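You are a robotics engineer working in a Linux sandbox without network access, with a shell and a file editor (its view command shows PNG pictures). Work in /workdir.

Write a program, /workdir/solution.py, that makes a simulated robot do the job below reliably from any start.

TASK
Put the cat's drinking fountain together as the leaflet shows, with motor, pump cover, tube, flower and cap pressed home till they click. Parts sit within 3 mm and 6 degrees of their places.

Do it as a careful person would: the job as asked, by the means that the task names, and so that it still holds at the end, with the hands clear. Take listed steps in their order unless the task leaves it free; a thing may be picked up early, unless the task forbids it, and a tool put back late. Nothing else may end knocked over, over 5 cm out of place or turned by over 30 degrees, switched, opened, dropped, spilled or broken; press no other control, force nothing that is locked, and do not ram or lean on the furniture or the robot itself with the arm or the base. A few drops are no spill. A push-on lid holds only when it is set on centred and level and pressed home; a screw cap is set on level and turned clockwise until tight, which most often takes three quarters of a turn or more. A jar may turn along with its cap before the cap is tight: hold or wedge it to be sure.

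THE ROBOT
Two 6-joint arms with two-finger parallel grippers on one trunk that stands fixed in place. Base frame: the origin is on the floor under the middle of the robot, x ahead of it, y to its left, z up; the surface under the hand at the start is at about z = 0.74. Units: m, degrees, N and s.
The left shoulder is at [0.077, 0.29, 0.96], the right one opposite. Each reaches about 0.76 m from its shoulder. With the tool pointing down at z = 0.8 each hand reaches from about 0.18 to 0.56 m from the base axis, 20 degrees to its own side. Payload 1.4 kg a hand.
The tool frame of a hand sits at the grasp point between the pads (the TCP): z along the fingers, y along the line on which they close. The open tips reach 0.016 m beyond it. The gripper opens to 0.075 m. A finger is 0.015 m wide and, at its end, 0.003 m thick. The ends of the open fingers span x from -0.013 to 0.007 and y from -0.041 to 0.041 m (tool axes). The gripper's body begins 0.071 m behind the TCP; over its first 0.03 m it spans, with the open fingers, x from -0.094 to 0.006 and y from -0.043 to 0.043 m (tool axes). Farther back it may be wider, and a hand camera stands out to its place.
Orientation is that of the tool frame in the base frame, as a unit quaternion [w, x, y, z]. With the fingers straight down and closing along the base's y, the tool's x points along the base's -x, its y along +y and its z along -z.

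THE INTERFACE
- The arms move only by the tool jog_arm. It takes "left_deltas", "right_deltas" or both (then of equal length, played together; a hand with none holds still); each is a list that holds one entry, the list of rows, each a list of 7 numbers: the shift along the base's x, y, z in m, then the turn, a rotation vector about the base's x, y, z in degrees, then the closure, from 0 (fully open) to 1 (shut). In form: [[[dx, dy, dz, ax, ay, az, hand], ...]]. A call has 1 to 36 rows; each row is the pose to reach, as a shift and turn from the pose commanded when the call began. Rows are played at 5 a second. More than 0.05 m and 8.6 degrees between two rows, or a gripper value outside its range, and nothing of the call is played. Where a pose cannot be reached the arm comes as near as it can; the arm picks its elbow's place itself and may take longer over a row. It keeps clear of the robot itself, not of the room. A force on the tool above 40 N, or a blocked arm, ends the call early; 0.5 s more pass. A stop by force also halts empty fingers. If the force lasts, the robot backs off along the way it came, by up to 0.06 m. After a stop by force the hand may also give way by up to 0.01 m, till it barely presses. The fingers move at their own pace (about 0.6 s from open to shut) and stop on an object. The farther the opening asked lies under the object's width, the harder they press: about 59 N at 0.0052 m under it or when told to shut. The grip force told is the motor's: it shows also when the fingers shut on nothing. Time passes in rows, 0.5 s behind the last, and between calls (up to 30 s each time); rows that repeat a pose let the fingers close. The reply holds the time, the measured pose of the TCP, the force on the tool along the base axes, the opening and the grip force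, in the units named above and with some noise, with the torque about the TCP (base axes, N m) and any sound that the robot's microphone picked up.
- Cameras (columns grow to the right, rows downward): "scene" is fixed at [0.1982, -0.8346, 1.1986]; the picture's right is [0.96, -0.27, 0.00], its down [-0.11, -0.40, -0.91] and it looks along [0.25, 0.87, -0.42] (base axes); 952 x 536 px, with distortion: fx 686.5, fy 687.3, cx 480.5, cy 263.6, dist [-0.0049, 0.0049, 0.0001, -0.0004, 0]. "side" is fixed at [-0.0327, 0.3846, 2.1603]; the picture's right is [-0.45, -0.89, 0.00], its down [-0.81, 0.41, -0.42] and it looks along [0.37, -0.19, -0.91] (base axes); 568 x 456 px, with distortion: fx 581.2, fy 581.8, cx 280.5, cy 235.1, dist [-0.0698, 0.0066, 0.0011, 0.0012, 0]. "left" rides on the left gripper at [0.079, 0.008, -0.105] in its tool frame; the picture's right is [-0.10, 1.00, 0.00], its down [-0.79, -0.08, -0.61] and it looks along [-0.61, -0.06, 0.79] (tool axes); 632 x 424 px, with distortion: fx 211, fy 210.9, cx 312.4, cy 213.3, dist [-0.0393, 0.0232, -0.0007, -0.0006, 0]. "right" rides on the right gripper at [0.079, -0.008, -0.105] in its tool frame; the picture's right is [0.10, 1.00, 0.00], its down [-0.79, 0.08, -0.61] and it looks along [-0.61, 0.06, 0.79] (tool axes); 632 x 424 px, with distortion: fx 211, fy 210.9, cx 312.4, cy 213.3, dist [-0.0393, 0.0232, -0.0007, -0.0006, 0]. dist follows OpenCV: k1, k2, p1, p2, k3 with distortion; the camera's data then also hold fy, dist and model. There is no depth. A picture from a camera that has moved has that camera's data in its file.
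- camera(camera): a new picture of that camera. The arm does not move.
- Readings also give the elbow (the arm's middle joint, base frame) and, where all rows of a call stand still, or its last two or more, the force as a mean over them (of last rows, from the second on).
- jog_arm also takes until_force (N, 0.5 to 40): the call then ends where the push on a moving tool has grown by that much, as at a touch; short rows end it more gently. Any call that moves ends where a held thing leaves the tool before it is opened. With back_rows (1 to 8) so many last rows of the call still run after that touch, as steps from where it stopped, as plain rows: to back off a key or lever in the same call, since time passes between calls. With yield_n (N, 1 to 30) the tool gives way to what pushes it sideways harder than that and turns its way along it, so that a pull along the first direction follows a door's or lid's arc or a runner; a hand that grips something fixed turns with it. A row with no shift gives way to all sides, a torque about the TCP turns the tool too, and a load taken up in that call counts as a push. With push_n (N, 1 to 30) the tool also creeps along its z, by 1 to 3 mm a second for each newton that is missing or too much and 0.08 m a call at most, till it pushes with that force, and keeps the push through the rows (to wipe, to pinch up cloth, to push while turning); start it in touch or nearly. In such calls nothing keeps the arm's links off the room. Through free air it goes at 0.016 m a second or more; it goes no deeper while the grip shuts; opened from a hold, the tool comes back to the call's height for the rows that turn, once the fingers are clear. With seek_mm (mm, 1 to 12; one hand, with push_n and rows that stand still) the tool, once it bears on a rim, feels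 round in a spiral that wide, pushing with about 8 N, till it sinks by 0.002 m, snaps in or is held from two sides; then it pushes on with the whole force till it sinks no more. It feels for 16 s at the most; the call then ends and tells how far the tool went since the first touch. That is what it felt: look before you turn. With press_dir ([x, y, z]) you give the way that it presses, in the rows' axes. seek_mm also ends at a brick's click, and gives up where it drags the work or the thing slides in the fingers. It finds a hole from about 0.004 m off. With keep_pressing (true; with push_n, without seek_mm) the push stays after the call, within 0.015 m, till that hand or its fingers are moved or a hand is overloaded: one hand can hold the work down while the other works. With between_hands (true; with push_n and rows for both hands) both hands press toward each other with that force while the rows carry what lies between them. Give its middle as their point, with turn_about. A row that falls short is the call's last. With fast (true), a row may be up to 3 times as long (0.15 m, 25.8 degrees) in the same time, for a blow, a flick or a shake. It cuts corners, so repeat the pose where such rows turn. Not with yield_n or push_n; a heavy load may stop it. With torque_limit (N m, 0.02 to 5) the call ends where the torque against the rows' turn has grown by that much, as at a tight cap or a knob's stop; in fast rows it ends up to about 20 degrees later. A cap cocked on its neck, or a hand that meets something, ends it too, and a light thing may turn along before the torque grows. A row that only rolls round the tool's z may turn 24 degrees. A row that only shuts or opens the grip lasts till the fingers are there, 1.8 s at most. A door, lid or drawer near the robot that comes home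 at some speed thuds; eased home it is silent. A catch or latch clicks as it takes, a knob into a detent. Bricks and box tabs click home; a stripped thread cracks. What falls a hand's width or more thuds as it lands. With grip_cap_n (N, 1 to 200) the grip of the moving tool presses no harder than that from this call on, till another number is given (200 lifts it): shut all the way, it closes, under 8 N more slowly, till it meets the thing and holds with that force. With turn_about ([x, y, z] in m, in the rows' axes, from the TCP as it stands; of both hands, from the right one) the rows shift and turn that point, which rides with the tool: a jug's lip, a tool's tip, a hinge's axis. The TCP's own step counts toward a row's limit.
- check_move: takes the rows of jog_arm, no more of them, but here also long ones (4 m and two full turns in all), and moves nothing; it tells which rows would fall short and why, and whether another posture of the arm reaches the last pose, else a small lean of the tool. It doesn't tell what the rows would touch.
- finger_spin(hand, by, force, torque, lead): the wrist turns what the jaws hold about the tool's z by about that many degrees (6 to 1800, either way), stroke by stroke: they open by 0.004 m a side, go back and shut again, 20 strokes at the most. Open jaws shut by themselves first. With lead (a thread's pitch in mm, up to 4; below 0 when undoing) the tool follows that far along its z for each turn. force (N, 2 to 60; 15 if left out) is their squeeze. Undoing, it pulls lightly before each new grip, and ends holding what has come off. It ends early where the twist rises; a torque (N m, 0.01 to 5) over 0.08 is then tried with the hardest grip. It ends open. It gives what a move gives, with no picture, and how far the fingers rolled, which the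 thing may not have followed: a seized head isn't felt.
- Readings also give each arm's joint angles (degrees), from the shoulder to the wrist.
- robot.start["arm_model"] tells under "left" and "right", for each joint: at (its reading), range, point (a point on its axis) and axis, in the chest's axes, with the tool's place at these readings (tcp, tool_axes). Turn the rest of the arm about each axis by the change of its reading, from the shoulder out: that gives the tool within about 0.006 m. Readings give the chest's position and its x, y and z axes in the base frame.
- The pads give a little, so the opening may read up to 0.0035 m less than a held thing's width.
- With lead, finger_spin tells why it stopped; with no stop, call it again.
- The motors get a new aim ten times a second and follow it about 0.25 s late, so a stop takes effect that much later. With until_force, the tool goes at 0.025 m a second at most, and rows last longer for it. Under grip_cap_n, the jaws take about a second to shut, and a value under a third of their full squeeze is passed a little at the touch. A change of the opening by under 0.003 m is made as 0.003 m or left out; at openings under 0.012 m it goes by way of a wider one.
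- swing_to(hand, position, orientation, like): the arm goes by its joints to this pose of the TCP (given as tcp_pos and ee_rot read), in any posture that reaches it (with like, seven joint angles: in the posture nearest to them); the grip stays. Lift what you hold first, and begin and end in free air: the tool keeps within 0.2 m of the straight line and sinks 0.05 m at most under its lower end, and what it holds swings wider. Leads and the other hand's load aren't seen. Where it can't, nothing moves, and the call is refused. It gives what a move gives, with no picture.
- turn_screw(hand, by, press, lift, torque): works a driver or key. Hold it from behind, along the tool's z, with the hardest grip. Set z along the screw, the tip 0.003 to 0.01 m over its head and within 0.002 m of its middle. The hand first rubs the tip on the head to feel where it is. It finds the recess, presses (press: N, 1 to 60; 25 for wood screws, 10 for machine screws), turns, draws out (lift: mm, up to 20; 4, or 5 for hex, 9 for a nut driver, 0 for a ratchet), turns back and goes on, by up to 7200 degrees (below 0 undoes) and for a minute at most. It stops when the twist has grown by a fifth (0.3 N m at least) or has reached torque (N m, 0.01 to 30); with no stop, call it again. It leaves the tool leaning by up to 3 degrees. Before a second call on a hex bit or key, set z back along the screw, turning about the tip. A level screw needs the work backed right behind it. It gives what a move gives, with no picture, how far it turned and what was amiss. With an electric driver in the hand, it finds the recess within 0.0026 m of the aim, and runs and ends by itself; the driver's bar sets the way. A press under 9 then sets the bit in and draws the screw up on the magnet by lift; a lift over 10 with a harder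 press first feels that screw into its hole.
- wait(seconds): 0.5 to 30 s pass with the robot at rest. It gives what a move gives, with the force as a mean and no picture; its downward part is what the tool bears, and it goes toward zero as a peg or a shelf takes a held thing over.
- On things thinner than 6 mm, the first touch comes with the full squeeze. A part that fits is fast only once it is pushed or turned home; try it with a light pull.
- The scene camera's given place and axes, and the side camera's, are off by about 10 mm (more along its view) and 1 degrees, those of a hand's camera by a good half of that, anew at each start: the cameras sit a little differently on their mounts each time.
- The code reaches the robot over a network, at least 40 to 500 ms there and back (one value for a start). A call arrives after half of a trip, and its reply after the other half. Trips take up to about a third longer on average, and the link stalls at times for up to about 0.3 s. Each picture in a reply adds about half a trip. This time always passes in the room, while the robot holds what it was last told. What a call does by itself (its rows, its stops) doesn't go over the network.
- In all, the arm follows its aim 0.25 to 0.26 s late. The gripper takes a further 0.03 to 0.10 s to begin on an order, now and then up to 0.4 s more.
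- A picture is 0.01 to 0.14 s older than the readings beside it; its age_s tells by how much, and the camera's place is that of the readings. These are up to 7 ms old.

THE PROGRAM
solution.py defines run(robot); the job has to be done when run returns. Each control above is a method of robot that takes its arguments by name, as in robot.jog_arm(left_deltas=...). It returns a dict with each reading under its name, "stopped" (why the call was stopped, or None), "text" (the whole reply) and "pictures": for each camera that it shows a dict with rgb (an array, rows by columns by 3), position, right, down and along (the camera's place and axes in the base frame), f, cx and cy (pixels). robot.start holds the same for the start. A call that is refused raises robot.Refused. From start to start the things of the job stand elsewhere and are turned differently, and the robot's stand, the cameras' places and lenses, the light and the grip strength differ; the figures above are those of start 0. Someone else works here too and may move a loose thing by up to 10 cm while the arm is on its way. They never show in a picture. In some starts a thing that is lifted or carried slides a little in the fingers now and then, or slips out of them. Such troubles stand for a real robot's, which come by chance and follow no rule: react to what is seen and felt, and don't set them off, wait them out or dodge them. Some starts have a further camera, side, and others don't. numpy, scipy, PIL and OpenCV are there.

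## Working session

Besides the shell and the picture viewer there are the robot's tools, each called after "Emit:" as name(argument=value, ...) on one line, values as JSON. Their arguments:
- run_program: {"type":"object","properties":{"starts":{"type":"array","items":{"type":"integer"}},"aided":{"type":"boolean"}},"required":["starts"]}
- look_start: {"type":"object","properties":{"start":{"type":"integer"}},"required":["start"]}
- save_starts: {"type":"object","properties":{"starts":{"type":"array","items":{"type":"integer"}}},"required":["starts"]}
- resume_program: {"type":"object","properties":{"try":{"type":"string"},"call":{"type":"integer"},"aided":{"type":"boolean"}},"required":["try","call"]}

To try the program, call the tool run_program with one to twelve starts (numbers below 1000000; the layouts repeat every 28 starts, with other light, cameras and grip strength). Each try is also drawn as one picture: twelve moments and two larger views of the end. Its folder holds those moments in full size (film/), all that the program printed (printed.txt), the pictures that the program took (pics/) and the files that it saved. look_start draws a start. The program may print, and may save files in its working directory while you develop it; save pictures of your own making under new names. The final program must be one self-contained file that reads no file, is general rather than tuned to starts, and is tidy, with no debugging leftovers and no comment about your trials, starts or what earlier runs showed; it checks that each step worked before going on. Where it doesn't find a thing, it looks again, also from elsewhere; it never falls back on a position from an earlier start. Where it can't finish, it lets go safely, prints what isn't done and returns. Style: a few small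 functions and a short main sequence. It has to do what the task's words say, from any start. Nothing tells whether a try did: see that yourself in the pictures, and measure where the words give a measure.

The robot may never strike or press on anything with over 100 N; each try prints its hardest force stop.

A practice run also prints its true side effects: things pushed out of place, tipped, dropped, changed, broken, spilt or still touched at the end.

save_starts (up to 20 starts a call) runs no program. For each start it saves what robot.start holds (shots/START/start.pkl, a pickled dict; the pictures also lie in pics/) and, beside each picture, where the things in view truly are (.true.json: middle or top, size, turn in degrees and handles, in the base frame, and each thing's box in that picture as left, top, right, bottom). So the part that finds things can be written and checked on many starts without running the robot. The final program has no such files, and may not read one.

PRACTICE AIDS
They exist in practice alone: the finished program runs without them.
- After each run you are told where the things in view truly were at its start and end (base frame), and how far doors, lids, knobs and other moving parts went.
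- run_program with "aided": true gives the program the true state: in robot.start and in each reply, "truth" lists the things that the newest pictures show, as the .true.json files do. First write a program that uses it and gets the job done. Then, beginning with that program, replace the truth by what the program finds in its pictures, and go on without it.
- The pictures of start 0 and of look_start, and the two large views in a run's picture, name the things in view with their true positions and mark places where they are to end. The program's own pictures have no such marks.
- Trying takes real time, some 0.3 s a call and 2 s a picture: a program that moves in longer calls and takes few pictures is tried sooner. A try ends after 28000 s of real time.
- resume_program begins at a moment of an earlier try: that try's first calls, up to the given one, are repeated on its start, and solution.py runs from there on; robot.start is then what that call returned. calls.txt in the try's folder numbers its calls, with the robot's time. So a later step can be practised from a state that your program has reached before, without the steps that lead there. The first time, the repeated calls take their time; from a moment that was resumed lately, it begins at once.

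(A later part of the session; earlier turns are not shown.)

Emit:
run_program(starts=[155,163,168,169,170,173,176,179,180,181,184,187], aided=true)

```text
start 155: the program ran to its end; ended at 1643 s after 1021 calls; force stops 0; side effects: none; picture: runs/042_start155/film.png
truly, at the start (base frame, m): fountain basin middle [0.551, -0.039, 0.775], turned -85.0 degrees; pump rotor middle [0.628, 0.102, 0.754], turned -3.0 degrees; pump sleeve middle [0.415, 0.334, 0.756], turned 98.0 degrees; level float middle [0.386, -0.26, 0.749], turned 144.0 degrees; mineral cartridge middle [0.446, -0.417, 0.761], turned 128.0 degrees; filter holder middle [0.558, 0.251, 0.753], turned -97.0 degrees; carbon filter middle [0.414, 0.006, 0.748], turned 64.0 degrees; carbon filter middle [0.557, -0.188, 0.748], turned 143.0 degrees; carbon filter middle [0.63, -0.196, 0.748], turned -86.0 degrees; carbon filter middle [0.477, -0.2, 0.748], turned 9.0 degrees; drinking dish middle [0.599, -0.393, 0.757], turned 165.0 degrees; pump motor middle [0.445, 0.118, 0.755], turned 22.0 degrees; pump cover middle [0.555, 0.103, 0.757], turned 25.0 degrees; riser tube middle [0.362, 0.082, 0.752], turned -161.0 degrees; flower spout middle [0.374, -0.177, 0.753], turned -56.0 degrees; bubbler cap middle [0.381, -0.343, 0.748], turned -147.0 degrees
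truly, at the end (base frame, m): fountain basin middle [0.479, -0.024, 0.775], turned -90.0 degrees; pump rotor middle [0.479, -0.024, 0.775], turned -30.0 degrees; pump sleeve middle [0.479, -0.023, 0.771], turned 53.0 degrees; level float middle [0.479, 0.027, 0.757], turned -142.0 degrees; mineral cartridge middle [0.48, -0.073, 0.769], turned -127.0 degrees; filter holder middle [0.48, -0.025, 0.813], turned -89.0 degrees; carbon filter middle [0.441, 0.013, 0.811], turned 109.0 degrees; carbon filter middle [0.443, -0.063, 0.81], turned 174.0 degrees; carbon filter middle [0.519, -0.062, 0.811], turned -55.0 degrees; carbon filter middle [0.518, 0.013, 0.811], turned 24.0 degrees; drinking dish middle [0.48, -0.024, 0.83], turned -179.0 degrees; pump motor middle [0.479, -0.024, 0.763], turned -3.0 degrees; pump cover middle [0.479, -0.024, 0.789], turned 55.0 degrees; riser tube middle [0.479, -0.024, 0.832], turned 119.0 degrees; flower spout middle [0.479, -0.024, 0.871], turned -52.0 degrees; bubbler cap middle [0.479, -0.024, 0.884], turned -101.0 degrees
Trying again: something has been moved
The fountain is put together.
calls 1021 real 1812 cpu 75

start 163: the program ran to its end; ended at 1397 s after 888 calls; force stops 0; side effects: none; picture: runs/042_start163/film.png
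truly, at the start (base frame, m): fountain basin middle [0.538, -0.067, 0.775], turned -172.0 degrees; pump rotor middle [0.405, -0.192, 0.754], turned 163.0 degrees; pump sleeve middle [0.513, 0.104, 0.756], turned 180.0 degrees; level float middle [0.373, 0.098, 0.749], turned -65.0 degrees; mineral cartridge middle [0.686, -0.301, 0.761], turned -37.0 degrees; filter holder middle [0.636, 0.325, 0.753], turned -128.0 degrees; carbon filter middle [0.459, -0.274, 0.748], turned -158.0 degrees; carbon filter middle [0.593, -0.271, 0.748], turned 43.0 degrees; carbon filter middle [0.597, -0.203, 0.748], turned -93.0 degrees; carbon filter middle [0.62, 0.078, 0.748], turned -82.0 degrees; drinking dish middle [0.481, -0.422, 0.757], turned -3.0 degrees; pump motor middle [0.464, 0.289, 0.755], turned -113.0 degrees; pump cover middle [0.42, 0.176, 0.757], turned 30.0 degrees; riser tube middle [0.44, 0.375, 0.752], turned -5.0 degrees; flower spout middle [0.39, -0.038, 0.753], turned -88.0 degrees; bubbler cap middle [0.466, -0.189, 0.748], turned -163.0 degrees
truly, at the end (base frame, m): fountain basin middle [0.449, -0.053, 0.775], turned -176.0 degrees; pump rotor middle [0.449, -0.053, 0.775], turned -176.0 degrees; pump sleeve middle [0.449, -0.053, 0.771], turned 168.0 degrees; level float middle [0.498, -0.049, 0.757], turned -92.0 degrees; mineral cartridge middle [0.4, -0.055, 0.769], turned -32.0 degrees; filter holder middle [0.449, -0.052, 0.813], turned -175.0 degrees; carbon filter middle [0.491, -0.087, 0.811], turned 162.0 degrees; carbon filter middle [0.414, -0.093, 0.811], turned 92.0 degrees; carbon filter middle [0.408, -0.018, 0.811], turned -134.0 degrees; carbon filter middle [0.484, -0.011, 0.811], turned -108.0 degrees; drinking dish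 middle [0.449, -0.051, 0.83], turned 95.0 degrees; pump motor middle [0.449, -0.053, 0.763], turned -146.0 degrees; pump cover middle [0.449, -0.053, 0.789], turned 3.0 degrees; riser tube middle [0.449, -0.053, 0.832], turned -41.0 degrees; flower spout middle [0.449, -0.052, 0.871], turned -94.0 degrees; bubbler cap middle [0.449, -0.052, 0.884], turned -131.0 degrees
Trying again: the motor has slipped
Trying again: the right hand met something
The fountain is put together.
calls 888 real 1570 cpu 81

start 168: the program ran to its end; ended at 1859 s after 606 calls; force stops 0; side effects: none; picture: runs/042_start168/film.png
truly, at the start (base frame, m): fountain basin middle [0.52, 0.05, 0.775], turned -90.0 degrees; pump rotor middle [0.636, 0.119, 0.754], turned 79.0 degrees; pump sleeve middle [0.489, 0.197, 0.756], turned -97.0 degrees; level float middle [0.482, -0.12, 0.749], turned -40.0 degrees; mineral cartridge middle [0.341, -0.027, 0.761], turned 1.0 degrees; filter holder middle [0.574, 0.446, 0.753], turned -144.0 degrees; carbon filter middle [0.435, -0.208, 0.748], turned 116.0 degrees; carbon filter middle [0.553, -0.124, 0.748], turned -37.0 degrees; carbon filter middle [0.626, -0.1, 0.748], turned -101.0 degrees; carbon filter middle [0.564, 0.198, 0.748], turned -6.0 degrees; drinking dish middle [0.588, -0.277, 0.757], turned -87.0 degrees; pump motor middle [0.37, 0.048, 0.755], turned -117.0 degrees; pump cover middle [0.408, 0.2, 0.757], turned 132.0 degrees; riser tube middle [0.406, 0.377, 0.752], turned 44.0 degrees; flower spout middle [0.447, -0.331, 0.753], turned -103.0 degrees; bubbler cap middle [0.37, -0.353, 0.748], turned -128.0 degrees
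truly, at the end (base frame, m): fountain basin middle [0.52, 0.05, 0.775], turned -90.0 degrees; pump rotor middle [0.636, 0.119, 0.754], turned 79.0 degrees; pump sleeve middle [0.489, 0.197, 0.756], turned -97.0 degrees; level float middle [0.482, -0.12, 0.749], turned -40.0 degrees; mineral cartridge middle [0.341, -0.027, 0.761], turned 1.0 degrees; filter holder middle [0.574, 0.446, 0.753], turned -144.0 degrees; carbon filter middle [0.435, -0.208, 0.748], turned 116.0 degrees; carbon filter middle [0.553, -0.124, 0.748], turned -37.0 degrees; carbon filter middle [0.626, -0.1, 0.748], turned -101.0 degrees; carbon filter middle [0.564, 0.198, 0.748], turned -6.0 degrees; drinking dish middle [0.588, -0.277, 0.757], turned -87.0 degrees; pump motor middle [0.468, 0.297, 0.762], turned 129.0 degrees; pump cover middle [0.408, 0.2, 0.757], turned 132.0 degrees; riser tube middle [0.406, 0.377, 0.752], turned 44.0 degrees; flower spout middle [0.447, -0.331, 0.753], turned -103.0 degrees; bubbler cap middle [0.37, -0.353, 0.748], turned -128.0 degrees
Trying again: the left arm was stopped
Trying again: the motor is not where it was
Trying again: the motor is not where it was
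Trying again: the motor is not where it was
Trying again: the motor is not where it was
Trying again: the motor is not where it was
Trying again: the motor is not where it was
Trying again: the motor is not where it was
Trying again: the motor is not where it was
Trying again: the motor is not where it was
Trying again: the motor is not where it was
Trying again: the motor is not where it was
Trying again: the motor is not where it was
Trying again: the motor is not where it was
Trying again: the motor is not where it was
Trying again: the motor is not where it was
Trying again: the motor is not where it was
Trying again: the motor is not where it was
Trying again: the motor is not where it was
Trying again: the motor is not where it was
Not fitted: motor, rotor, pump cover, sleeve, tube, cartridge, float, filter holder, filter, filter, filter, filter, dish, flower, cap
calls 606 real 1483 cpu 287

start 169: the program ran to its end; ended at 1462 s after 931 calls; force stops 0; side effects: none; picture: runs/042_start169/film.png
truly, at the start (base frame, m): fountain basin middle [0.591, -0.098, 0.775], turned -86.0 degrees; pump rotor middle [0.466, 0.194, 0.754], turned 13.0 degrees; pump sleeve middle [0.546, 0.046, 0.756], turned -98.0 degrees; level float middle [0.458, -0.404, 0.749], turned 106.0 degrees; mineral cartridge middle [0.451, -0.139, 0.761], turned 44.0 degrees; filter holder middle [0.595, 0.19, 0.753], turned -90.0 degrees; carbon filter middle [0.528, -0.262, 0.748], turned -79.0 degrees; carbon filter middle [0.462, -0.299, 0.748], turned 75.0 degrees; carbon filter middle [0.662, -0.256, 0.748], turned -154.0 degrees; carbon filter middle [0.636, 0.054, 0.748], turned 6.0 degrees; drinking dish middle [0.605, -0.39, 0.757], turned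 -93.0 degrees; pump motor middle [0.447, 0.076, 0.755], turned -152.0 degrees; pump cover middle [0.453, -0.048, 0.757], turned -61.0 degrees; riser tube middle [0.463, 0.301, 0.752], turned -4.0 degrees; flower spout middle [0.463, -0.492, 0.753], turned 137.0 degrees; bubbler cap middle [0.461, -0.224, 0.748], turned -98.0 degrees
truly, at the end (base frame, m): fountain basin middle [0.465, -0.082, 0.775], turned -88.0 degrees; pump rotor middle [0.465, -0.081, 0.775], turned -13.0 degrees; pump sleeve middle [0.465, -0.081, 0.771], turned -124.0 degrees; level float middle [0.462, -0.031, 0.757], turned -161.0 degrees; mineral cartridge middle [0.468, -0.131, 0.769], turned 104.0 degrees; filter holder middle [0.465, -0.083, 0.813], turned -88.0 degrees; carbon filter middle [0.429, -0.122, 0.811], turned -76.0 degrees; carbon filter middle [0.426, -0.045, 0.811], turned 32.0 degrees; carbon filter middle [0.504, -0.12, 0.811], turned -107.0 degrees; carbon filter middle [0.502, -0.044, 0.81], turned -7.0 degrees; drinking dish middle [0.466, -0.081, 0.831], turned -88.0 degrees; pump motor middle [0.465, -0.082, 0.763], turned -165.0 degrees; pump cover middle [0.465, -0.082, 0.789], turned -28.0 degrees; riser tube middle [0.465, -0.082, 0.832], turned 112.0 degrees; flower spout middle [0.465, -0.082, 0.871], turned -171.0 degrees; bubbler cap middle [0.465, -0.082, 0.884], turned -53.0 degrees
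Trying again: the tube is not where it was
Trying again: the filter holder lies badly in the fingers
The fountain is put together.
calls 931 real 1681 cpu 83

start 170: the program ran to its end; ended at 1776 s after 884 calls; force stops 0; side effects: none; picture: runs/042_start170/film.png
truly, at the start (base frame, m): fountain basin middle [0.558, -0.034, 0.775], turned -94.0 degrees; pump rotor middle [0.375, 0.11, 0.754], turned -36.0 degrees; pump sleeve middle [0.506, 0.117, 0.756], turned -50.0 degrees; level float middle [0.389, 0.052, 0.749], turned 39.0 degrees; mineral cartridge middle [0.391, -0.053, 0.761], turned -22.0 degrees; filter holder middle [0.638, 0.303, 0.753], turned 89.0 degrees; carbon filter middle [0.457, -0.16, 0.748], turned 100.0 degrees; carbon filter middle [0.583, -0.17, 0.748], turned -171.0 degrees; carbon filter middle [0.499, -0.277, 0.748], turned -88.0 degrees; carbon filter middle [0.612, 0.106, 0.748], turned -46.0 degrees; drinking dish middle [0.591, -0.422, 0.757], turned 0.0 degrees; pump motor middle [0.387, -0.12, 0.755], turned -157.0 degrees; pump cover middle [0.415, 0.21, 0.757], turned 131.0 degrees; riser tube middle [0.454, 0.294, 0.752], turned -157.0 degrees; flower spout middle [0.422, -0.349, 0.753], turned 59.0 degrees; bubbler cap middle [0.366, -0.21, 0.748], turned 119.0 degrees
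truly, at the end (base frame, m): fountain basin middle [0.446, -0.021, 0.775], turned -97.0 degrees; pump rotor middle [0.446, -0.02, 0.775], turned 7.0 degrees; pump sleeve middle [0.446, -0.021, 0.771], turned -26.0 degrees; level float middle [0.452, 0.028, 0.757], turned 62.0 degrees; mineral cartridge middle [0.441, -0.07, 0.769], turned 23.0 degrees; filter holder middle [0.445, -0.022, 0.813], turned 83.0 degrees; carbon filter middle [0.477, -0.064, 0.811], turned -72.0 degrees; carbon filter middle [0.403, -0.054, 0.811], turned -148.0 degrees; carbon filter middle [0.412, 0.022, 0.811], turned -140.0 degrees; carbon filter middle [0.487, 0.012, 0.811], turned -82.0 degrees; drinking dish middle [0.446, -0.021, 0.831], turned 83.0 degrees; pump motor middle [0.446, -0.021, 0.763], turned -141.0 degrees; pump cover middle [0.446, -0.021, 0.789], turned 95.0 degrees; riser tube middle [0.446, -0.021, 0.832], turned 52.0 degrees; flower spout middle [0.446, -0.021, 0.871], turned 105.0 degrees; bubbler cap middle [0.446, -0.021, 0.884], turned 141.0 degrees
Trying again: the right arm was stopped
The fountain is put together.
calls 884 real 1787 cpu 77

start 173: the program ran to its end; ended at 1656 s after 959 calls; force stops 0; side effects: none; picture: runs/042_start173/film.png
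truly, at the start (base frame, m): fountain basin middle [0.517, 0.021, 0.775], turned -98.0 degrees; pump rotor middle [0.37, 0.472, 0.754], turned 122.0 degrees; pump sleeve middle [0.391, 0.178, 0.756], turned 96.0 degrees; level float middle [0.6, 0.162, 0.749], turned 53.0 degrees; mineral cartridge middle [0.39, -0.031, 0.761], turned -62.0 degrees; filter holder middle [0.55, 0.353, 0.753], turned -97.0 degrees; carbon filter middle [0.488, 0.161, 0.748], turned -41.0 degrees; carbon filter middle [0.413, -0.299, 0.748], turned 120.0 degrees; carbon filter middle [0.577, -0.113, 0.748], turned 124.0 degrees; carbon filter middle [0.373, 0.029, 0.748], turned -103.0 degrees; drinking dish middle [0.545, -0.24, 0.757], turned -90.0 degrees; pump motor middle [0.344, 0.106, 0.755], turned -173.0 degrees; pump cover middle [0.41, 0.396, 0.757], turned 27.0 degrees; riser tube middle [0.395, 0.254, 0.752], turned 58.0 degrees; flower spout middle [0.379, -0.124, 0.753], turned -123.0 degrees; bubbler cap middle [0.506, -0.113, 0.748], turned 171.0 degrees
truly, at the end (base frame, m): fountain basin middle [0.463, 0.045, 0.775], turned -95.0 degrees; pump rotor middle [0.464, 0.045, 0.775], turned 56.0 degrees; pump sleeve middle [0.463, 0.045, 0.771], turned 121.0 degrees; level float middle [0.468, 0.094, 0.757], turned -26.0 degrees; mineral cartridge middle [0.461, -0.005, 0.769], turned 24.0 degrees; filter holder middle [0.464, 0.044, 0.813], turned 176.0 degrees; carbon filter middle [0.506, 0.079, 0.811], turned 119.0 degrees; carbon filter middle [0.424, 0.009, 0.811], turned 163.0 degrees; carbon filter middle [0.499, 0.003, 0.811], turned 119.0 degrees; carbon filter middle [0.43, 0.086, 0.811], turned -123.0 degrees; drinking dish middle [0.464, 0.044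, 0.83], turned -95.0 degrees; pump motor middle [0.463, 0.045, 0.763], turned 153.0 degrees; pump cover middle [0.463, 0.045, 0.789], turned -52.0 degrees; riser tube middle [0.463, 0.045, 0.832], turned 67.0 degrees; flower spout middle [0.463, 0.045, 0.871], turned -102.0 degrees; bubbler cap middle [0.463, 0.045, 0.884], turned -165.0 degrees
The fountain is put together.
calls 959 real 1765 cpu 76

start 176: the program ran to its end; ended at 1445 s after 960 calls; force stops 0; side effects: none; picture: runs/042_start176/film.png
truly, at the start (base frame, m): fountain basin middle [0.497, 0.046, 0.775], turned -5.0 degrees; pump rotor middle [0.533, 0.225, 0.754], turned -85.0 degrees; pump sleeve middle [0.6, 0.194, 0.756], turned 14.0 degrees; level float middle [0.503, -0.448, 0.749], turned -81.0 degrees; mineral cartridge middle [0.558, -0.125, 0.761], turned -35.0 degrees; filter holder middle [0.646, 0.345, 0.753], turned -10.0 degrees; carbon filter middle [0.488, -0.129, 0.748], turned 94.0 degrees; carbon filter middle [0.386, -0.432, 0.748], turned -79.0 degrees; carbon filter middle [0.633, -0.013, 0.748], turned -85.0 degrees; carbon filter middle [0.432, 0.199, 0.748], turned 33.0 degrees; drinking dish middle [0.654, -0.334, 0.757], turned -160.0 degrees; pump motor middle [0.389, 0.41, 0.755], turned 126.0 degrees; pump cover middle [0.358, -0.049, 0.757], turned 171.0 degrees; riser tube middle [0.436, 0.312, 0.752], turned 12.0 degrees; flower spout middle [0.432, -0.224, 0.753], turned 34.0 degrees; bubbler cap middle [0.589, -0.199, 0.748], turned 24.0 degrees
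truly, at the end (base frame, m): fountain basin middle [0.454, 0.07, 0.775], turned -3.0 degrees; pump rotor middle [0.454, 0.071, 0.775], turned -108.0 degrees; pump sleeve middle [0.455, 0.07, 0.771], turned -16.0 degrees; level float middle [0.405, 0.072, 0.757], turned -69.0 degrees; mineral cartridge middle [0.505, 0.068, 0.769], turned 7.0 degrees; filter holder middle [0.455, 0.07, 0.813], turned -93.0 degrees; carbon filter middle [0.415, 0.034, 0.811], turned 106.0 degrees; carbon filter middle [0.49, 0.03, 0.811], turned -7.0 degrees; carbon filter middle [0.495, 0.105, 0.811], turned -16.0 degrees; carbon filter middle [0.42, 0.11, 0.811], turned -90.0 degrees; drinking dish middle [0.455, 0.07, 0.83], turned -93.0 degrees; pump motor middle [0.454, 0.07, 0.763], turned 78.0 degrees; pump cover middle [0.454, 0.07, 0.789], turned -162.0 degrees; riser tube middle [0.454, 0.07, 0.832], turned 81.0 degrees; flower spout middle [0.454, 0.07, 0.871], turned 64.0 degrees; bubbler cap middle [0.454, 0.07, 0.884], turned 51.0 degrees
Trying again: something has been moved
The fountain is put together.
calls 960 real 1688 cpu 82

start 179: the program ran to its end; ended at 1490 s after 934 calls; force stops 0; side effects: none; picture: runs/042_start179/film.png
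truly, at the start (base frame, m): fountain basin middle [0.572, -0.105, 0.775], turned -91.0 degrees; pump rotor middle [0.45, 0.274, 0.754], turned 96.0 degrees; pump sleeve middle [0.524, 0.022, 0.756], turned -179.0 degrees; level float middle [0.564, -0.327, 0.749], turned -173.0 degrees; mineral cartridge middle [0.457, 0.026, 0.761], turned 164.0 degrees; filter holder middle [0.657, 0.275, 0.753], turned -14.0 degrees; carbon filter middle [0.675, -0.276, 0.748], turned 104.0 degrees; carbon filter middle [0.497, -0.263, 0.748], turned -113.0 degrees; carbon filter middle [0.427, -0.248, 0.748], turned 168.0 degrees; carbon filter middle [0.426, -0.149, 0.748], turned 109.0 degrees; drinking dish middle [0.739, -0.44, 0.757], turned 9.0 degrees; pump motor middle [0.492, 0.144, 0.755], turned 44.0 degrees; pump cover middle [0.63, 0.073, 0.757], turned 43.0 degrees; riser tube middle [0.556, 0.118, 0.752], turned 80.0 degrees; flower spout middle [0.497, -0.575, 0.753], turned -97.0 degrees; bubbler cap middle [0.507, -0.458, 0.748], turned -98.0 degrees
truly, at the end (base frame, m): fountain basin middle [0.457, -0.11, 0.775], turned -93.0 degrees; pump rotor middle [0.456, -0.109, 0.775], turned 42.0 degrees; pump sleeve middle [0.457, -0.11, 0.771], turned 177.0 degrees; level float middle [0.461, -0.06, 0.757], turned -101.0 degrees; mineral cartridge middle [0.455, -0.159, 0.769], turned -141.0 degrees; filter holder middle [0.457, -0.11, 0.813], turned -93.0 degrees; carbon filter middle [0.421, -0.07, 0.811], turned 55.0 degrees; carbon filter middle [0.492, -0.149, 0.811], turned -161.0 degrees; carbon filter middle [0.497, -0.074, 0.811], turned -90.0 degrees; carbon filter middle [0.416, -0.145, 0.811], turned 151.0 degrees; drinking dish middle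 [0.457, -0.11, 0.83], turned -3.0 degrees; pump motor middle [0.457, -0.11, 0.763], turned 10.0 degrees; pump cover middle [0.457, -0.11, 0.789], turned 9.0 degrees; riser tube middle [0.457, -0.11, 0.832], turned 42.0 degrees; flower spout middle [0.457, -0.11, 0.871], turned -41.0 degrees; bubbler cap middle [0.457, -0.11, 0.884], turned -55.0 degrees
The fountain is put together.
calls 934 real 1721 cpu 94

start 180: the program ran to its end; ended at 1125 s after 735 calls; force stops 0; side effects: none; picture: runs/042_start180/film.png
truly, at the start (base frame, m): fountain basin middle [0.397, 0.048, 0.775], turned -79.0 degrees; pump rotor middle [0.449, 0.496, 0.754], turned -90.0 degrees; pump sleeve middle [0.249, 0.098, 0.756], turned -136.0 degrees; level float middle [0.527, 0.111, 0.749], turned -162.0 degrees; mineral cartridge middle [0.267, -0.354, 0.761], turned -42.0 degrees; filter holder middle [0.451, 0.317, 0.753], turned -90.0 degrees; carbon filter middle [0.393, -0.095, 0.748], turned -80.0 degrees; carbon filter middle [0.281, -0.084, 0.748], turned 177.0 degrees; carbon filter middle [0.491, -0.098, 0.748], turned -85.0 degrees; carbon filter middle [0.479, 0.193, 0.748], turned -79.0 degrees; drinking dish middle [0.433, -0.227, 0.757], turned -87.0 degrees; pump motor middle [0.398, 0.186, 0.755], turned 95.0 degrees; pump cover middle [0.311, 0.204, 0.757], turned 132.0 degrees; riser tube middle [0.305, 0.34, 0.752], turned -122.0 degrees; flower spout middle [0.384, -0.403, 0.753], turned 122.0 degrees; bubbler cap middle [0.64, -0.223, 0.748], turned -168.0 degrees
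truly, at the end (base frame, m): fountain basin middle [0.397, 0.048, 0.775], turned -79.0 degrees; pump rotor middle [0.397, 0.048, 0.775], turned -155.0 degrees; level float middle [0.387, 0.098, 0.757], turned -153.0 degrees; mineral cartridge middle [0.408, 0.0, 0.769], turned 114.0 degrees; filter holder middle [0.397, 0.049, 0.813], turned -169.0 degrees; carbon filter middle [0.428, 0.094, 0.811], turned -159.0 degrees; carbon filter middle [0.352, 0.079, 0.811], turned -143.0 degrees; carbon filter middle [0.367, 0.004, 0.811], turned -89.0 degrees; carbon filter middle [0.442, 0.018, 0.811], turned -128.0 degrees; drinking dish middle [0.396, 0.048, 0.83], turned -79.0 degrees; pump motor middle [0.397, 0.048, 0.763], turned 1.0 degrees; pump cover middle [0.397, 0.048, 0.789], turned 98.0 degrees; riser tube middle [0.397, 0.048, 0.832], turned -49.0 degrees; flower spout middle [0.397, 0.048, 0.871], turned -176.0 degrees; bubbler cap middle [0.397, 0.048, 0.884], turned -112.0 degrees
The fountain is put together.
calls 735 real 1235 cpu 55

start 181: the program ran to its end; ended at 1376 s after 823 calls; force stops 0; side effects: none; picture: runs/042_start181/film.png
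truly, at the start (base frame, m): fountain basin middle [0.52, -0.1, 0.775], turned -90.0 degrees; pump rotor middle [0.389, 0.075, 0.754], turned -101.0 degrees; pump sleeve middle [0.518, 0.043, 0.756], turned -59.0 degrees; level float middle [0.444, 0.048, 0.749], turned 156.0 degrees; mineral cartridge middle [0.428, -0.237, 0.761], turned 54.0 degrees; filter holder middle [0.614, 0.257, 0.753], turned -20.0 degrees; carbon filter middle [0.372, -0.438, 0.748], turned -41.0 degrees; carbon filter middle [0.559, -0.223, 0.748], turned -114.0 degrees; carbon filter middle [0.552, -0.318, 0.748], turned -90.0 degrees; carbon filter middle [0.598, 0.105, 0.748], turned 167.0 degrees; drinking dish middle [0.57, -0.455, 0.757], turned 166.0 degrees; pump motor middle [0.382, -0.165, 0.755], turned 49.0 degrees; pump cover middle [0.439, 0.137, 0.757], turned 45.0 degrees; riser tube middle [0.437, 0.234, 0.752], turned -128.0 degrees; flower spout middle [0.423, -0.559, 0.753], turned 10.0 degrees; bubbler cap middle [0.489, -0.285, 0.748], turned -15.0 degrees
truly, at the end (base frame, m): fountain basin middle [0.419, -0.084, 0.775], turned -92.0 degrees; pump rotor middle [0.419, -0.083, 0.775], turned -122.0 degrees; pump sleeve middle [0.419, -0.084, 0.771], turned -30.0 degrees; level float middle [0.42, -0.034, 0.757], turned 79.0 degrees; mineral cartridge middle [0.418, -0.132, 0.769], turned 125.0 degrees; filter holder middle [0.42, -0.085, 0.813], turned -92.0 degrees; carbon filter middle [0.46, -0.047, 0.811], turned 18.0 degrees; carbon filter middle [0.457, -0.125, 0.811], turned 94.0 degrees; carbon filter middle [0.381, -0.121, 0.811], turned -77.0 degrees; carbon filter middle [0.383, -0.045, 0.811], turned 121.0 degrees; drinking dish middle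 [0.42, -0.084, 0.83], turned 178.0 degrees; pump motor middle [0.419, -0.084, 0.763], turned 59.0 degrees; pump cover middle [0.419, -0.084, 0.789], turned 28.0 degrees; riser tube middle [0.419, -0.084, 0.832], turned -62.0 degrees; flower spout middle [0.419, -0.084, 0.871], turned 66.0 degrees; bubbler cap middle [0.419, -0.084, 0.884], turned 13.0 degrees
The fountain is put together.
calls 823 real 1568 cpu 70

start 184: the program ran to its end; ended at 2077 s after 1344 calls; force stops 1, the hardest at 40 N; side effects: none; picture: runs/042_start184/film.png
truly, at the start (base frame, m): fountain basin middle [0.59, 0.026, 0.775], turned -125.0 degrees; pump rotor middle [0.486, 0.529, 0.754], turned 142.0 degrees; pump sleeve middle [0.456, 0.285, 0.756], turned 170.0 degrees; level float middle [0.645, 0.2, 0.749], turned -141.0 degrees; mineral cartridge middle [0.475, -0.174, 0.761], turned 175.0 degrees; filter holder middle [0.606, 0.383, 0.753], turned 96.0 degrees; carbon filter middle [0.436, -0.088, 0.748], turned -175.0 degrees; carbon filter middle [0.542, -0.202, 0.748], turned 99.0 degrees; carbon filter middle [0.628, -0.149, 0.748], turned -35.0 degrees; carbon filter middle [0.573, 0.247, 0.748], turned 85.0 degrees; drinking dish middle [0.717, -0.303, 0.757], turned 64.0 degrees; pump motor middle [0.455, 0.392, 0.755], turned -28.0 degrees; pump cover middle [0.434, 0.009, 0.757], turned -126.0 degrees; riser tube middle [0.41, 0.123, 0.752], turned -107.0 degrees; flower spout middle [0.485, 0.201, 0.753], turned 162.0 degrees; bubbler cap middle [0.464, -0.263, 0.748], turned 48.0 degrees
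truly, at the end (base frame, m): fountain basin middle [0.489, 0.047, 0.775], turned -125.0 degrees; pump rotor middle [0.489, 0.047, 0.775], turned 85.0 degrees; pump sleeve middle [0.49, 0.047, 0.771], turned 105.0 degrees; level float middle [0.518, 0.088, 0.757], turned 124.0 degrees; mineral cartridge middle [0.461, 0.006, 0.769], turned -143.0 degrees; filter holder middle [0.489, 0.047, 0.813], turned 55.0 degrees; carbon filter middle [0.542, 0.055, 0.811], turned -165.0 degrees; carbon filter middle [0.437, 0.037, 0.811], turned 94.0 degrees; carbon filter middle [0.499, -0.006, 0.811], turned 35.0 degrees; carbon filter middle [0.479, 0.099, 0.811], turned 5.0 degrees; drinking dish middle [0.489, 0.048, 0.831], turned 145.0 degrees; pump motor middle [0.489, 0.047, 0.763], turned -79.0 degrees; pump cover middle [0.489, 0.047, 0.789], turned -176.0 degrees; riser tube middle [0.489, 0.047, 0.832], turned -61.0 degrees; flower spout middle [0.489, 0.047, 0.871], turned 153.0 degrees; bubbler cap middle [0.489, 0.047, 0.884], turned 88.0 degrees
Trying again: the right arm was stopped
Trying again: the left arm was stopped
Trying again: the left arm was stopped
Trying again: the left arm was stopped
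The fountain is put together.
calls 1344 real 2143 cpu 117

start 187: the program ran to its end; ended at 1304 s after 741 calls; force stops 0; side effects: none; picture: runs/042_start187/film.png
truly, at the start (base frame, m): fountain basin middle [0.445, 0.089, 0.775], turned -4.0 degrees; pump rotor middle [0.371, 0.234, 0.754], turned -170.0 degrees; pump sleeve middle [0.438, 0.402, 0.756], turned -19.0 degrees; level float middle [0.424, -0.116, 0.749], turned 100.0 degrees; mineral cartridge middle [0.414, -0.032, 0.761], turned -8.0 degrees; filter holder middle [0.582, 0.445, 0.753], turned -80.0 degrees; carbon filter middle [0.287, 0.078, 0.748], turned 94.0 degrees; carbon filter middle [0.554, -0.127, 0.748], turned -6.0 degrees; carbon filter middle [0.534, -0.041, 0.748], turned 85.0 degrees; carbon filter middle [0.31, -0.049, 0.748], turned 37.0 degrees; drinking dish middle [0.618, -0.317, 0.757], turned 148.0 degrees; pump motor middle [0.434, 0.244, 0.755], turned -6.0 degrees; pump cover middle [0.529, 0.218, 0.757], turned 18.0 degrees; riser tube middle [0.382, 0.503, 0.752], turned -115.0 degrees; flower spout middle [0.417, -0.323, 0.753], turned 77.0 degrees; bubbler cap middle [0.361, -0.201, 0.748], turned 173.0 degrees
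truly, at the end (base frame, m): fountain basin middle [0.445, 0.089, 0.775], turned -4.0 degrees; pump rotor middle [0.445, 0.09, 0.775], turned 160.0 degrees; pump sleeve middle [0.446, 0.09, 0.771], turned -83.0 degrees; level float middle [0.395, 0.093, 0.757], turned 141.0 degrees; mineral cartridge middle [0.496, 0.085, 0.769], turned 47.0 degrees; filter holder middle [0.445, 0.089, 0.813], turned 175.0 degrees; carbon filter middle [0.48, 0.048, 0.811], turned 105.0 degrees; carbon filter middle [0.405, 0.054, 0.811], turned 17.0 degrees; carbon filter middle [0.486, 0.123, 0.811], turned -42.0 degrees; carbon filter middle [0.411, 0.129, 0.811], turned 46.0 degrees; drinking dish middle [0.445, 0.088, 0.831], turned 176.0 degrees; pump motor middle [0.445, 0.089, 0.763], turned -25.0 degrees; pump cover middle [0.445, 0.089, 0.789], turned -31.0 degrees; riser tube middle [0.445, 0.089, 0.832], turned 41.0 degrees; flower spout middle [0.445, 0.089, 0.871], turned 122.0 degrees; bubbler cap middle [0.445, 0.089, 0.884], turned -147.0 degrees
The fountain is put together.
calls 741 real 1453 cpu 66
```

```bash
cd /workdir/dev; grep -n "TROUBLE\|LOSE\|examined\|LET_GO\|stopped in\|EXAMINE\|SEARCH" ../runs/042_start168/trace.txt | cut -c1-230 | head -24; ./q 042_start168 27 75 170; cat pz.py; cat ../src/d_find.py
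```

```text
30:#26 SEARCH 
47:#38    jog l travel [450.1 362.8 825.9] lag [0. 0. 0.] F 0.0 w 0.0 relerr [ 17.2 -65.5 -50.3] foot 56.9/-8 tilt 0.2/128 stopped in row 21 (left hand): the held thing left the tool; the commanded pose is now the measured one
48:#38 TROUBLE Trouble the left arm was stopped
49:#38 LET_GO  left
51:#39 LOSE motor [450.7 362.9 811.6] true off [ 17.3 -65.9 -49.6]
55:#41 SEARCH 
81:#66 EXAMINE  motor[470.8 300.2 759.8]
82:#66 LOSE motor [470.8 300.2 759.8] true off [-2.8 -3.2  2.2]
89:#73 TROUBLE Trouble the motor is not where it was
90:#73 SEARCH 
115:#97 EXAMINE  motor[470.4 300.6 759.8]
116:#97 LOSE motor [470.4 300.6 759.8] true off [-2.4 -3.6  2.2]
123:#104 TROUBLE Trouble the motor is not where it was
124:#104 SEARCH 
147:#126 EXAMINE  motor[462.9 299.3 759.8]
148:#126 LOSE motor [462.9 299.3 759.8] true off [ 5.1 -2.3  2.2]
156:#133 TROUBLE Trouble the motor is not where it was
157:#133 SEARCH 
183:#157 EXAMINE  motor[471.1 300.  759.8]
184:#157 LOSE motor [471.1 300.  759.8] true off [-3.1 -3.   2.2]
191:#164 TROUBLE Trouble the motor is not where it was
192:#164 SEARCH 
213:#184 EXAMINE  motor[466.  304.5 759.8]
214:#184 LOSE motor [466.  304.5 759.8] true off [ 2.  -7.5  2.2]
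#27 r travel [305.4 -414.3 972.1] L[-0.7 0.2 -2.1] F 0.3 w 75.0 
#28 l travel [366.3 49.7 818.9] L[0.3 -0.2 -2.3] F 0.2 w 75.0 
#29 l set_fingers [366.3 49.4 818.7] L[0. 0.3 0.2] F 0.4 w 56.0 
#30 @l [-1.9 2. 0.2 0.6 -0.5 -0.] basi 299/88
#31 l steer [366.5 49.4 794.6] L[0.2 0.4 -0.5] F 0.7 w 56.0 
#32 @l [0.2 0.2 0. 0.4 -0.5 0.] basi 220/78
#33 l steer [367.4 48.9 768.9] L[-0.6 1. -0.5] F 0.5 w 56.0 
#34 @l [-0.1 0.2 0.2 0.3 -0.3 0.] basi 163/93
#35 l set_fingers [367.6 49.1 769.] L[-0.9 1. -0.4] F 2.5 w 38.6 
#36 l pick [366.5 50.4 785.8] L[0.3 -0.3 2.7] F -1.7 w 38.6 e[1.2 0.7 -1.2] f16.8/16 t0.4/0
#37 @l [-0.2 -0.3 -0.8 0.2 -0.2 -0.1] h0.79 e[1.3 1. -0.4] f16.0/16 t0.1/0 basi 184/79 cov 41/66
#37 PUT_DOWN left [428. 536. 740.]
#38 l travel [450.1 362.8 825.9] L[0. 0. 0.] F 0.0 w 0.0 e[17.2 -65.5 -50.3] f56.9/-8 t0.2/128 stopped in row 21 (left hand): the hthing left the tool; the commanded pose
#38 TROUBLE Trouble the left arm was stopped
#38 LET_GO left
#39 l let_go [449.8 362.7 825.6] L[0.3 0.1 0.3] F 0.1 w 0.0 e[17.5 -64.4 -50.] f56.6/-8 t0.3/125
#39 LOSE motor [450.7 362.9 811.6] true off [17.3 -65.9 -49.6]
#39 RELEASE left 16.0
#40 l set_fingers [449.8 362.7 825.5] L[0.3 0.1 0.4] F -0.0 w 16.0 e[17.5 -64.4 -49.9] f56.5/-8 t0.3/125
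#41 l release [450.2 362.3 855.2] L[-0.1 0.5 0.7] F -0.8 w 16.0 
#41 SEARCH 
#42 l travel [456. 364.2 941.] L[0.4 0.1 -0.3] F -0.6 w 16.0 
#43 l set_fingers [455.7 363.8 940.3] L[0.3 0.4 0.8] F 0.3 w 74.8 
#44 @l [2.5 -1.8 1.6 -0.6 -0.1 0.] basi 495/92 filt 139/64
#45 l travel [434.8 444.4 940.] L[0.1 0.8 0.7] F 0.5 w 74.8 
#46 @l [-0.1 0.5 -0.3 -0.5 -0. -0.] basi 106/97
#47 l travel [461.9 279.9 941.4] L[-0.8 0.1 -1.4] F -0.3 w 74.8 
#48 @l [0.2 -0.7 0.4 -0.2 -0.2 0.1] basi 585/93 filt 139/61
#49 l travel [572.1 392. 929.6] L[-0. -1.7 0.4] F -1.2 w 74.8 
#50 @l [-1. -1.3 -1. -0.3 -0.1 -0.] basi 6/100
#51 l travel [561.6 165.4 928.6] L[0.7 0. 1.4] F -0.6 w 74.8 
#52 @l [0.2 0.3 -1. 0.1 0. -0.] basi 477/92
#53 l travel [443.9 -22.8 950.6] L[-0.9 1.4 -0.5] F -0.2 w 74.8 
#54 @l [-0.2 1.4 -0.9 0.2 -0.4 -0.] basi 482/82
#55 l travel [431.3 150.8 940.1] L[-0.4 -0.6 -0.1] F 0.6 w 74.8 
#56 @l [0.2 0.7 2.6 0.2 -0.2 0.2] basi 587/71 filt 139/67
#57 l travel [453. 370.3 920.5] L[0.9 -0.8 -0.5] F -0.2 w 74.8 
#58 @l [-0.3 -0.2 0.4 -0.5 -0.2 -0.] basi 342/83
#59 l travel [282.2 358.5 929.3] L[-0.1 1.1 0.7] F -0.5 w 74.8 
#60 @l [0.5 -0.4 1.1 -0.2 -0.3 -0.1] basi 544/78
#61 l travel [251.2 139.8 930.4] L[0.3 -0.5 -0.4] F -0.5 w 74.8 
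#62 @l [0.8 0.6 0.4 0.1 -0.3 -0.1] basi 229/77
#63 l travel [305.4 414.1 968.8] L[-0.7 -0. 1.1] F -0.3 w 74.8 
#64 @l [-1.4 0.5 0.3 -0.3 -0.2 0.] basi 457/77
#65 l travel [369. 273.2 951.6] L[-0.1 -0.2 -1.6] F -0.0 w 74.8 
#66 @l [-0.2 -0.2 -1.1 -0.1 -0.1 0.] basi 446/80
#66 EXAMINE motor[470.8 300.2 759.8]
#66 LOSE motor [470.8 300.2 759.8] true off [-2.8 -3.2 2.2]
#67 l travel [431.5 300.1 834.1] L[0.8 0.1 0.1] F 0.3 w 74.8 
#68 @l [-0.5 -1.5 -0.4 -0.1 -0. -0.1] basi 373/88
#69 l travel [437.9 321.8 833.5] L[0.1 0.1 0.3] F -0.6 w 74.8 
#70 @l [-0.4 1. -1. -0. 0.1 0.1] basi 34/60 filt 139/69 roto 112/52
#72 l travel [437.1 278.3 833.4] L[0.9 0.3 0.4] F -0.2 w 74.8 
#73 @l [0.4 -1.5 0.8 0.1 -0.1 -0.1] basi 86/100
#73 TROUBLE Trouble the motor is not where it was
#73 SEARCH 
#74 l travel [467.7 299.5 941.1] L[-0.2 0.6 -1.1] F -1.1 w 74.8 
#75 @l [1.9 1.6 -0.6 -0.1 -0. 0.1] basi 597/92 filt 135/67
import sys,numpy as np
from wrap import read
run=sys.argv[1];rs=[tuple(map(int,a.split('-'))) for a in sys.argv[2:]]
np.set_printoptions(precision=1,suppress=True,linewidth=200)
last=None
for n,(name,kw,o) in enumerate(read(f'/workdir/runs/{run}/log.pkl')):
    if n>rs[-1][1]: break
    if not any(a<=n<=b for a,b in rs): continue
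    s=f'#{n} {name[:3]} '
    if name=='jog_arm':
        h='left' if 'left_deltas' in kw else 'right'
        s+=f"{h[0]} F{np.array(o.get(h+'_mean force',o[h+'_ft_force']))}"
    T={u['name']:u for u in o.get('truth') or []}
    for k in('pump motor','pump rotor','pump cover','pump sleeve','riser tube','flower spout','bubbler cap'):
        if k in T and abs(T[k]['centre'][0]-T.get('fountain basin',T[k])['centre'][0])<.02:
            u=T[k];s+=f" {k.split()[-1][:3]}{int(round(u['centre'][2]*1000))}t{u['tilt']}"
    import re
    s+=' '+' '.join(re.findall('heard:.*',o['text']))
    print(s)

# ---------------------------------------------------------------- finding parts by colour

# Warmth, tint and brightness (logarithms, against the table's wood): from, to.
COLOURS = {
    'wood': ((-.1, .09), (-.035, .035), (-.8, .4)),
    'teal': ((-.7, -.36), (-.18, -.02), (-.9, .5)),
    'blue': ((-1.1, -.46), (.07, .3), (-1.3, .2)),
    'red': ((-.02, .6), (.2, .8), (-1.6, 0)),
    'yellow': ((.1, .8), (-.7, -.18), (-.6, .7)),
    'green': ((-.4, .03), (-.7, -.09), (-1.1, .3)),
    'beige': ((-.23, -.12), (-.03, .02), (-.1, .6)),
    'white': ((-.42, -.22), (0, .09), (.05, 1)),
    'grey': ((-.44, -.27), (.02, .1), (-.42, .22)),
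    'pale': ((-.42, -.2), (0, .09), (-.5, 1)),
    'black': ((-.46, -.15), (-.01, .11), (-1.8, -.45))}
CELL = 4.0
GRID = np.stack(np.meshgrid(np.arange(120, 930, CELL), np.arange(-780, 780, CELL), [TABLE], indexing='ij'), -1)[:, :, 0]

Sighting = namedtuple('Sighting', 'thing view quality')


def shades(view):
    """The picture in warmth, tint and brightness against the table's wood."""
    red, green, blue = np.log(cv2.GaussianBlur(view.rgb, (0, 0), .7) + 8).transpose(2, 0, 1)
    image = np.dstack([(red - blue) / 2, (red + blue) / 2 - green, green])
    points = GRID[::3, 45:-45:3].reshape(-1, 3)
    values = sample(image, view.project(points)[None])[0]
    wood = view.shows(points) & (values[:, 0] > .26) & (values[:, 2] > 3.9)
    return image - np.median(values[wood], 0) if wood.any() else image


def likeness(image, colour):
    excess = [np.maximum(low - channel, channel - high) / soft
              for channel, (low, high), soft in zip(cv2.split(image), COLOURS[colour], (.05, .03, .2))]
    return np.clip(1 - np.maximum.reduce(excess), 0, 1)


def plan_view(view, image, level):
    """The image laid out over the grid at a level, and where it is seen well."""
    points = (GRID + [0, 0, level - TABLE]).astype(np.float32)
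    near = norm(points - view.eye, axis=-1) < 580
    pixels = np.zeros(near.shape + (2,), np.float32)
    pixels[near] = view.project(points[near])
    return sample(image, pixels), sample(view.clear, pixels, cv2.INTER_NEAREST)


def bare_wood(view, image):
    values, seen = plan_view(view, image, TABLE)
    return likeness(values, 'wood') * seen


def stencils(kind, pose, level):
    """Averaging masks for a level cut through a resting part: its face, a band round that, the table round it."""
    count = int((1.42 * kind.radius + kind.height / 2 + 12) / CELL)
    steps = CELL * np.arange(-count, count + 1)
    points = apply(inv(pose), np.stack(np.meshgrid(steps, steps, [level], indexing='ij'), -1)[:, :, 0])
    face = kind.solids[0]
    away = outside(face, points)
    hole = (spread(face, points) < face.inner) & (pose[2, 2] > .9) & (not face.square)
    masks = (away < 0) & ~hole, (away >= 0) & (away < 4), (away > 4) & (away < 12)
    return [np.float32(mask / mask.sum()) for mask in masks]


def peaks(score, least):
    return np.argwhere((score > least) & (score == cv2.dilate(score, np.ones((9, 9)))))


def candidates(view, image, wood, kind):
    """Poses where the picture has a patch of the part's colour, shape and size on the wood, best first."""
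    face, rest, lying = kind.solids[0], resting(kind, kind.tilts[0]), kind is TUBE
    level = Thing(kind, rest).middle[2] if lying else TABLE + face.high - (6 if kind is ROTOR else 1.5)
    values, seen = plan_view(view, image, level)
    colour, green = (likeness(values, name) * seen for name in (face.colour, 'green'))
    if kind is BASIN:
        colour *= likeness(plan_view(view, image, TABLE + 2)[0], face.colour)
    poses = turn('z', np.arange(0, 180, 12) if lying else np.arange(0, 90, 7.5) if kind.square else [0]) @ rest
    masks = [stencils(kind, pose, level) for pose in poses]
    scores = np.array([cv2.filter2D(colour, -1, inside - around, borderType=cv2.BORDER_CONSTANT)
                       for inside, _, around in masks])
    best, found = scores.max(0), []
    for i, j in peaks(best, .25):
        k = scores[:, i, j].argmax()
        _, band, around = masks[k]
        score = best[i, j] * min(1, (cv2.getRectSubPix(wood, around.shape, (float(j), float(i))) * around).sum() / .4)
        if kind is FILTER:
            score *= min(1, (cv2.getRectSubPix(green, band.shape, (float(j), float(i))) * band).sum() / .25)
        if score > .25:
            found.append((shift(*GRID[i, j, :2]) @ poses[k], score))
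    return sorted(found, key=lambda entry: -entry[1])[:1 + len(kind.seats)]


def on_table(thing, doubt, lift=.2, tilt=.1, spin=4):
    """A thing's freedom where it rests on the table."""
    return Body([thing], shift(*thing.middle), (doubt, doubt, lift, tilt, tilt, spin))


def sightings(view, kinds):
    """All places where the picture may show these parts as they are laid out, each fitted and rated."""
    image, found = shades(view), []
    wood = bare_wood(view, image)
    for kind in dict.fromkeys(kinds):
        for pose, score in candidates(view, image, wood, kind):
            middle, lying = Thing(kind, pose).middle, kind is TUBE
            for angle in (0, 180) if lying else kind.turns:
                thing = Thing(kind, shift(*middle) @ turn('z', angle) @ shift(*-middle) @ pose)
                for _ in range(2 * kind.square):
                    fit(view, [on_table(thing, 8, 1.4, 1, 8)], [thing])
                match = fit(view, [on_table(thing, 6 if lying else 3, 5, 2, 8)], [thing], search=False)[thing]
                if match.count > 15:
                    found.append(Sighting(thing, view, score * match.share ** 2))
    return found


def apart(thing, others):
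    """Whether a thing can be where it is taken to be, with the others in their places."""
    def room(one):
        return one.kind.radius * (.4 if one.lying and one.kind.tumbles else .9)

    return all(norm((thing.middle - other.middle)[:2]) > room(thing) + room(other) for other in others)


def patch_level(kind, tilt):
    """The level at which a resting part shows most of its colour."""
    return TABLE + 1.6 * (Thing(kind, resting(kind, tilt)).middle[2] - TABLE)


def patches(view, image, wood, kind, known):
    """Points where the picture has a patch of a small part's colour on the wood that is no known thing, best first."""
    level, solid = patch_level(kind, 0), max(kind.solids, key=lambda solid: solid.outer * (solid.high - solid.low))
    points, (values, seen) = GRID + [0, 0, level - TABLE], plan_view(view, image, level)
    colour = np.float32(likeness(values, solid.colour) * seen)
    colour[colour > 0] *= ~hidden(at_level(view.eye, points[colour > 0], TABLE), view.eye, known)
    colour = cv2.morphologyEx(colour, cv2.MORPH_CLOSE, np.ones((2 * int(solid.outer / CELL) - 1,) * 2))
    box = (2 * int((kind.radius + kind.height / 2) / CELL) + 1,) * 2
    score = cv2.GaussianBlur(colour, (0, 0), solid.outer / CELL / 2) - cv2.blur(colour, box)
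    score *= np.minimum(cv2.blur(np.float32(wood), box) / .4, 1)
    return sorted(((points[i, j], score[i, j] / .3) for i, j in peaks(score, .1)), key=lambda entry: -entry[1])


def wrong_end(view, thing):
    """How plainly (0 to 1) the end that faces the camera is the other one, by its mark."""
    if not thing.kind.mark:
        return 0
    marked, *radii = thing.kind.mark
    eye, half = apply(inv(thing.pose), view.eye), thing.kind.height / 2
    end = 2 * half * (eye[2] > half)
    rings = apply(thing.pose @ turn('z', np.arange(0, 360, 7.5)), lattice(radii, [0], [end]))
    dark, plain = sample(view.rgb[..., 0] + 3, view.project(rings)).T
    has_mark = np.quantile(dark, .2) < .78 * np.median(plain)
    return np.clip((abs(eye[2] - half) - half) / norm(eye) / .3, 0, 1) * (has_mark != (abs(end - marked) < 1))


def guesses(view, kinds, known, area):
    """The likeliest ways in which these parts may lie in an area after a fall, apart from the known things."""
    image, found = shades(view), []
    wood = bare_wood(view, image)
    for kind in dict.fromkeys(kind for kind in kinds if not kind.square):
        in_area = [entry for entry in patches(view, image, wood, kind, known) if area[cells_of(entry[0])]]
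        for point, score in in_area[:3]:
            options = []
            for tilt in kind.tilts:
                spot = at_level(view.eye, point, patch_level(kind, tilt))[:2]
                for heading in range(0, 360, 15) if 0 < tilt < 180 else kind.turns:
                    thing = Thing(kind, shift(*spot) @ turn('z', heading) @ resting(kind, tilt))
                    fit(view, [on_table(thing, 5, 1, 1, 8)], [thing])
                    count, share = fit(view, [on_table(thing, 2, 3, 2, 8)], [thing], search=False)[thing]
                    quality = min(score, 1) * share ** 2 * (count / 100) ** .25 * (1 - .6 * wrong_end(view, thing))
                    options.append(Sighting(thing, view, quality * (count > 15)))
            found += sorted(options, key=lambda option: option.quality)[-10:]
    return found
```

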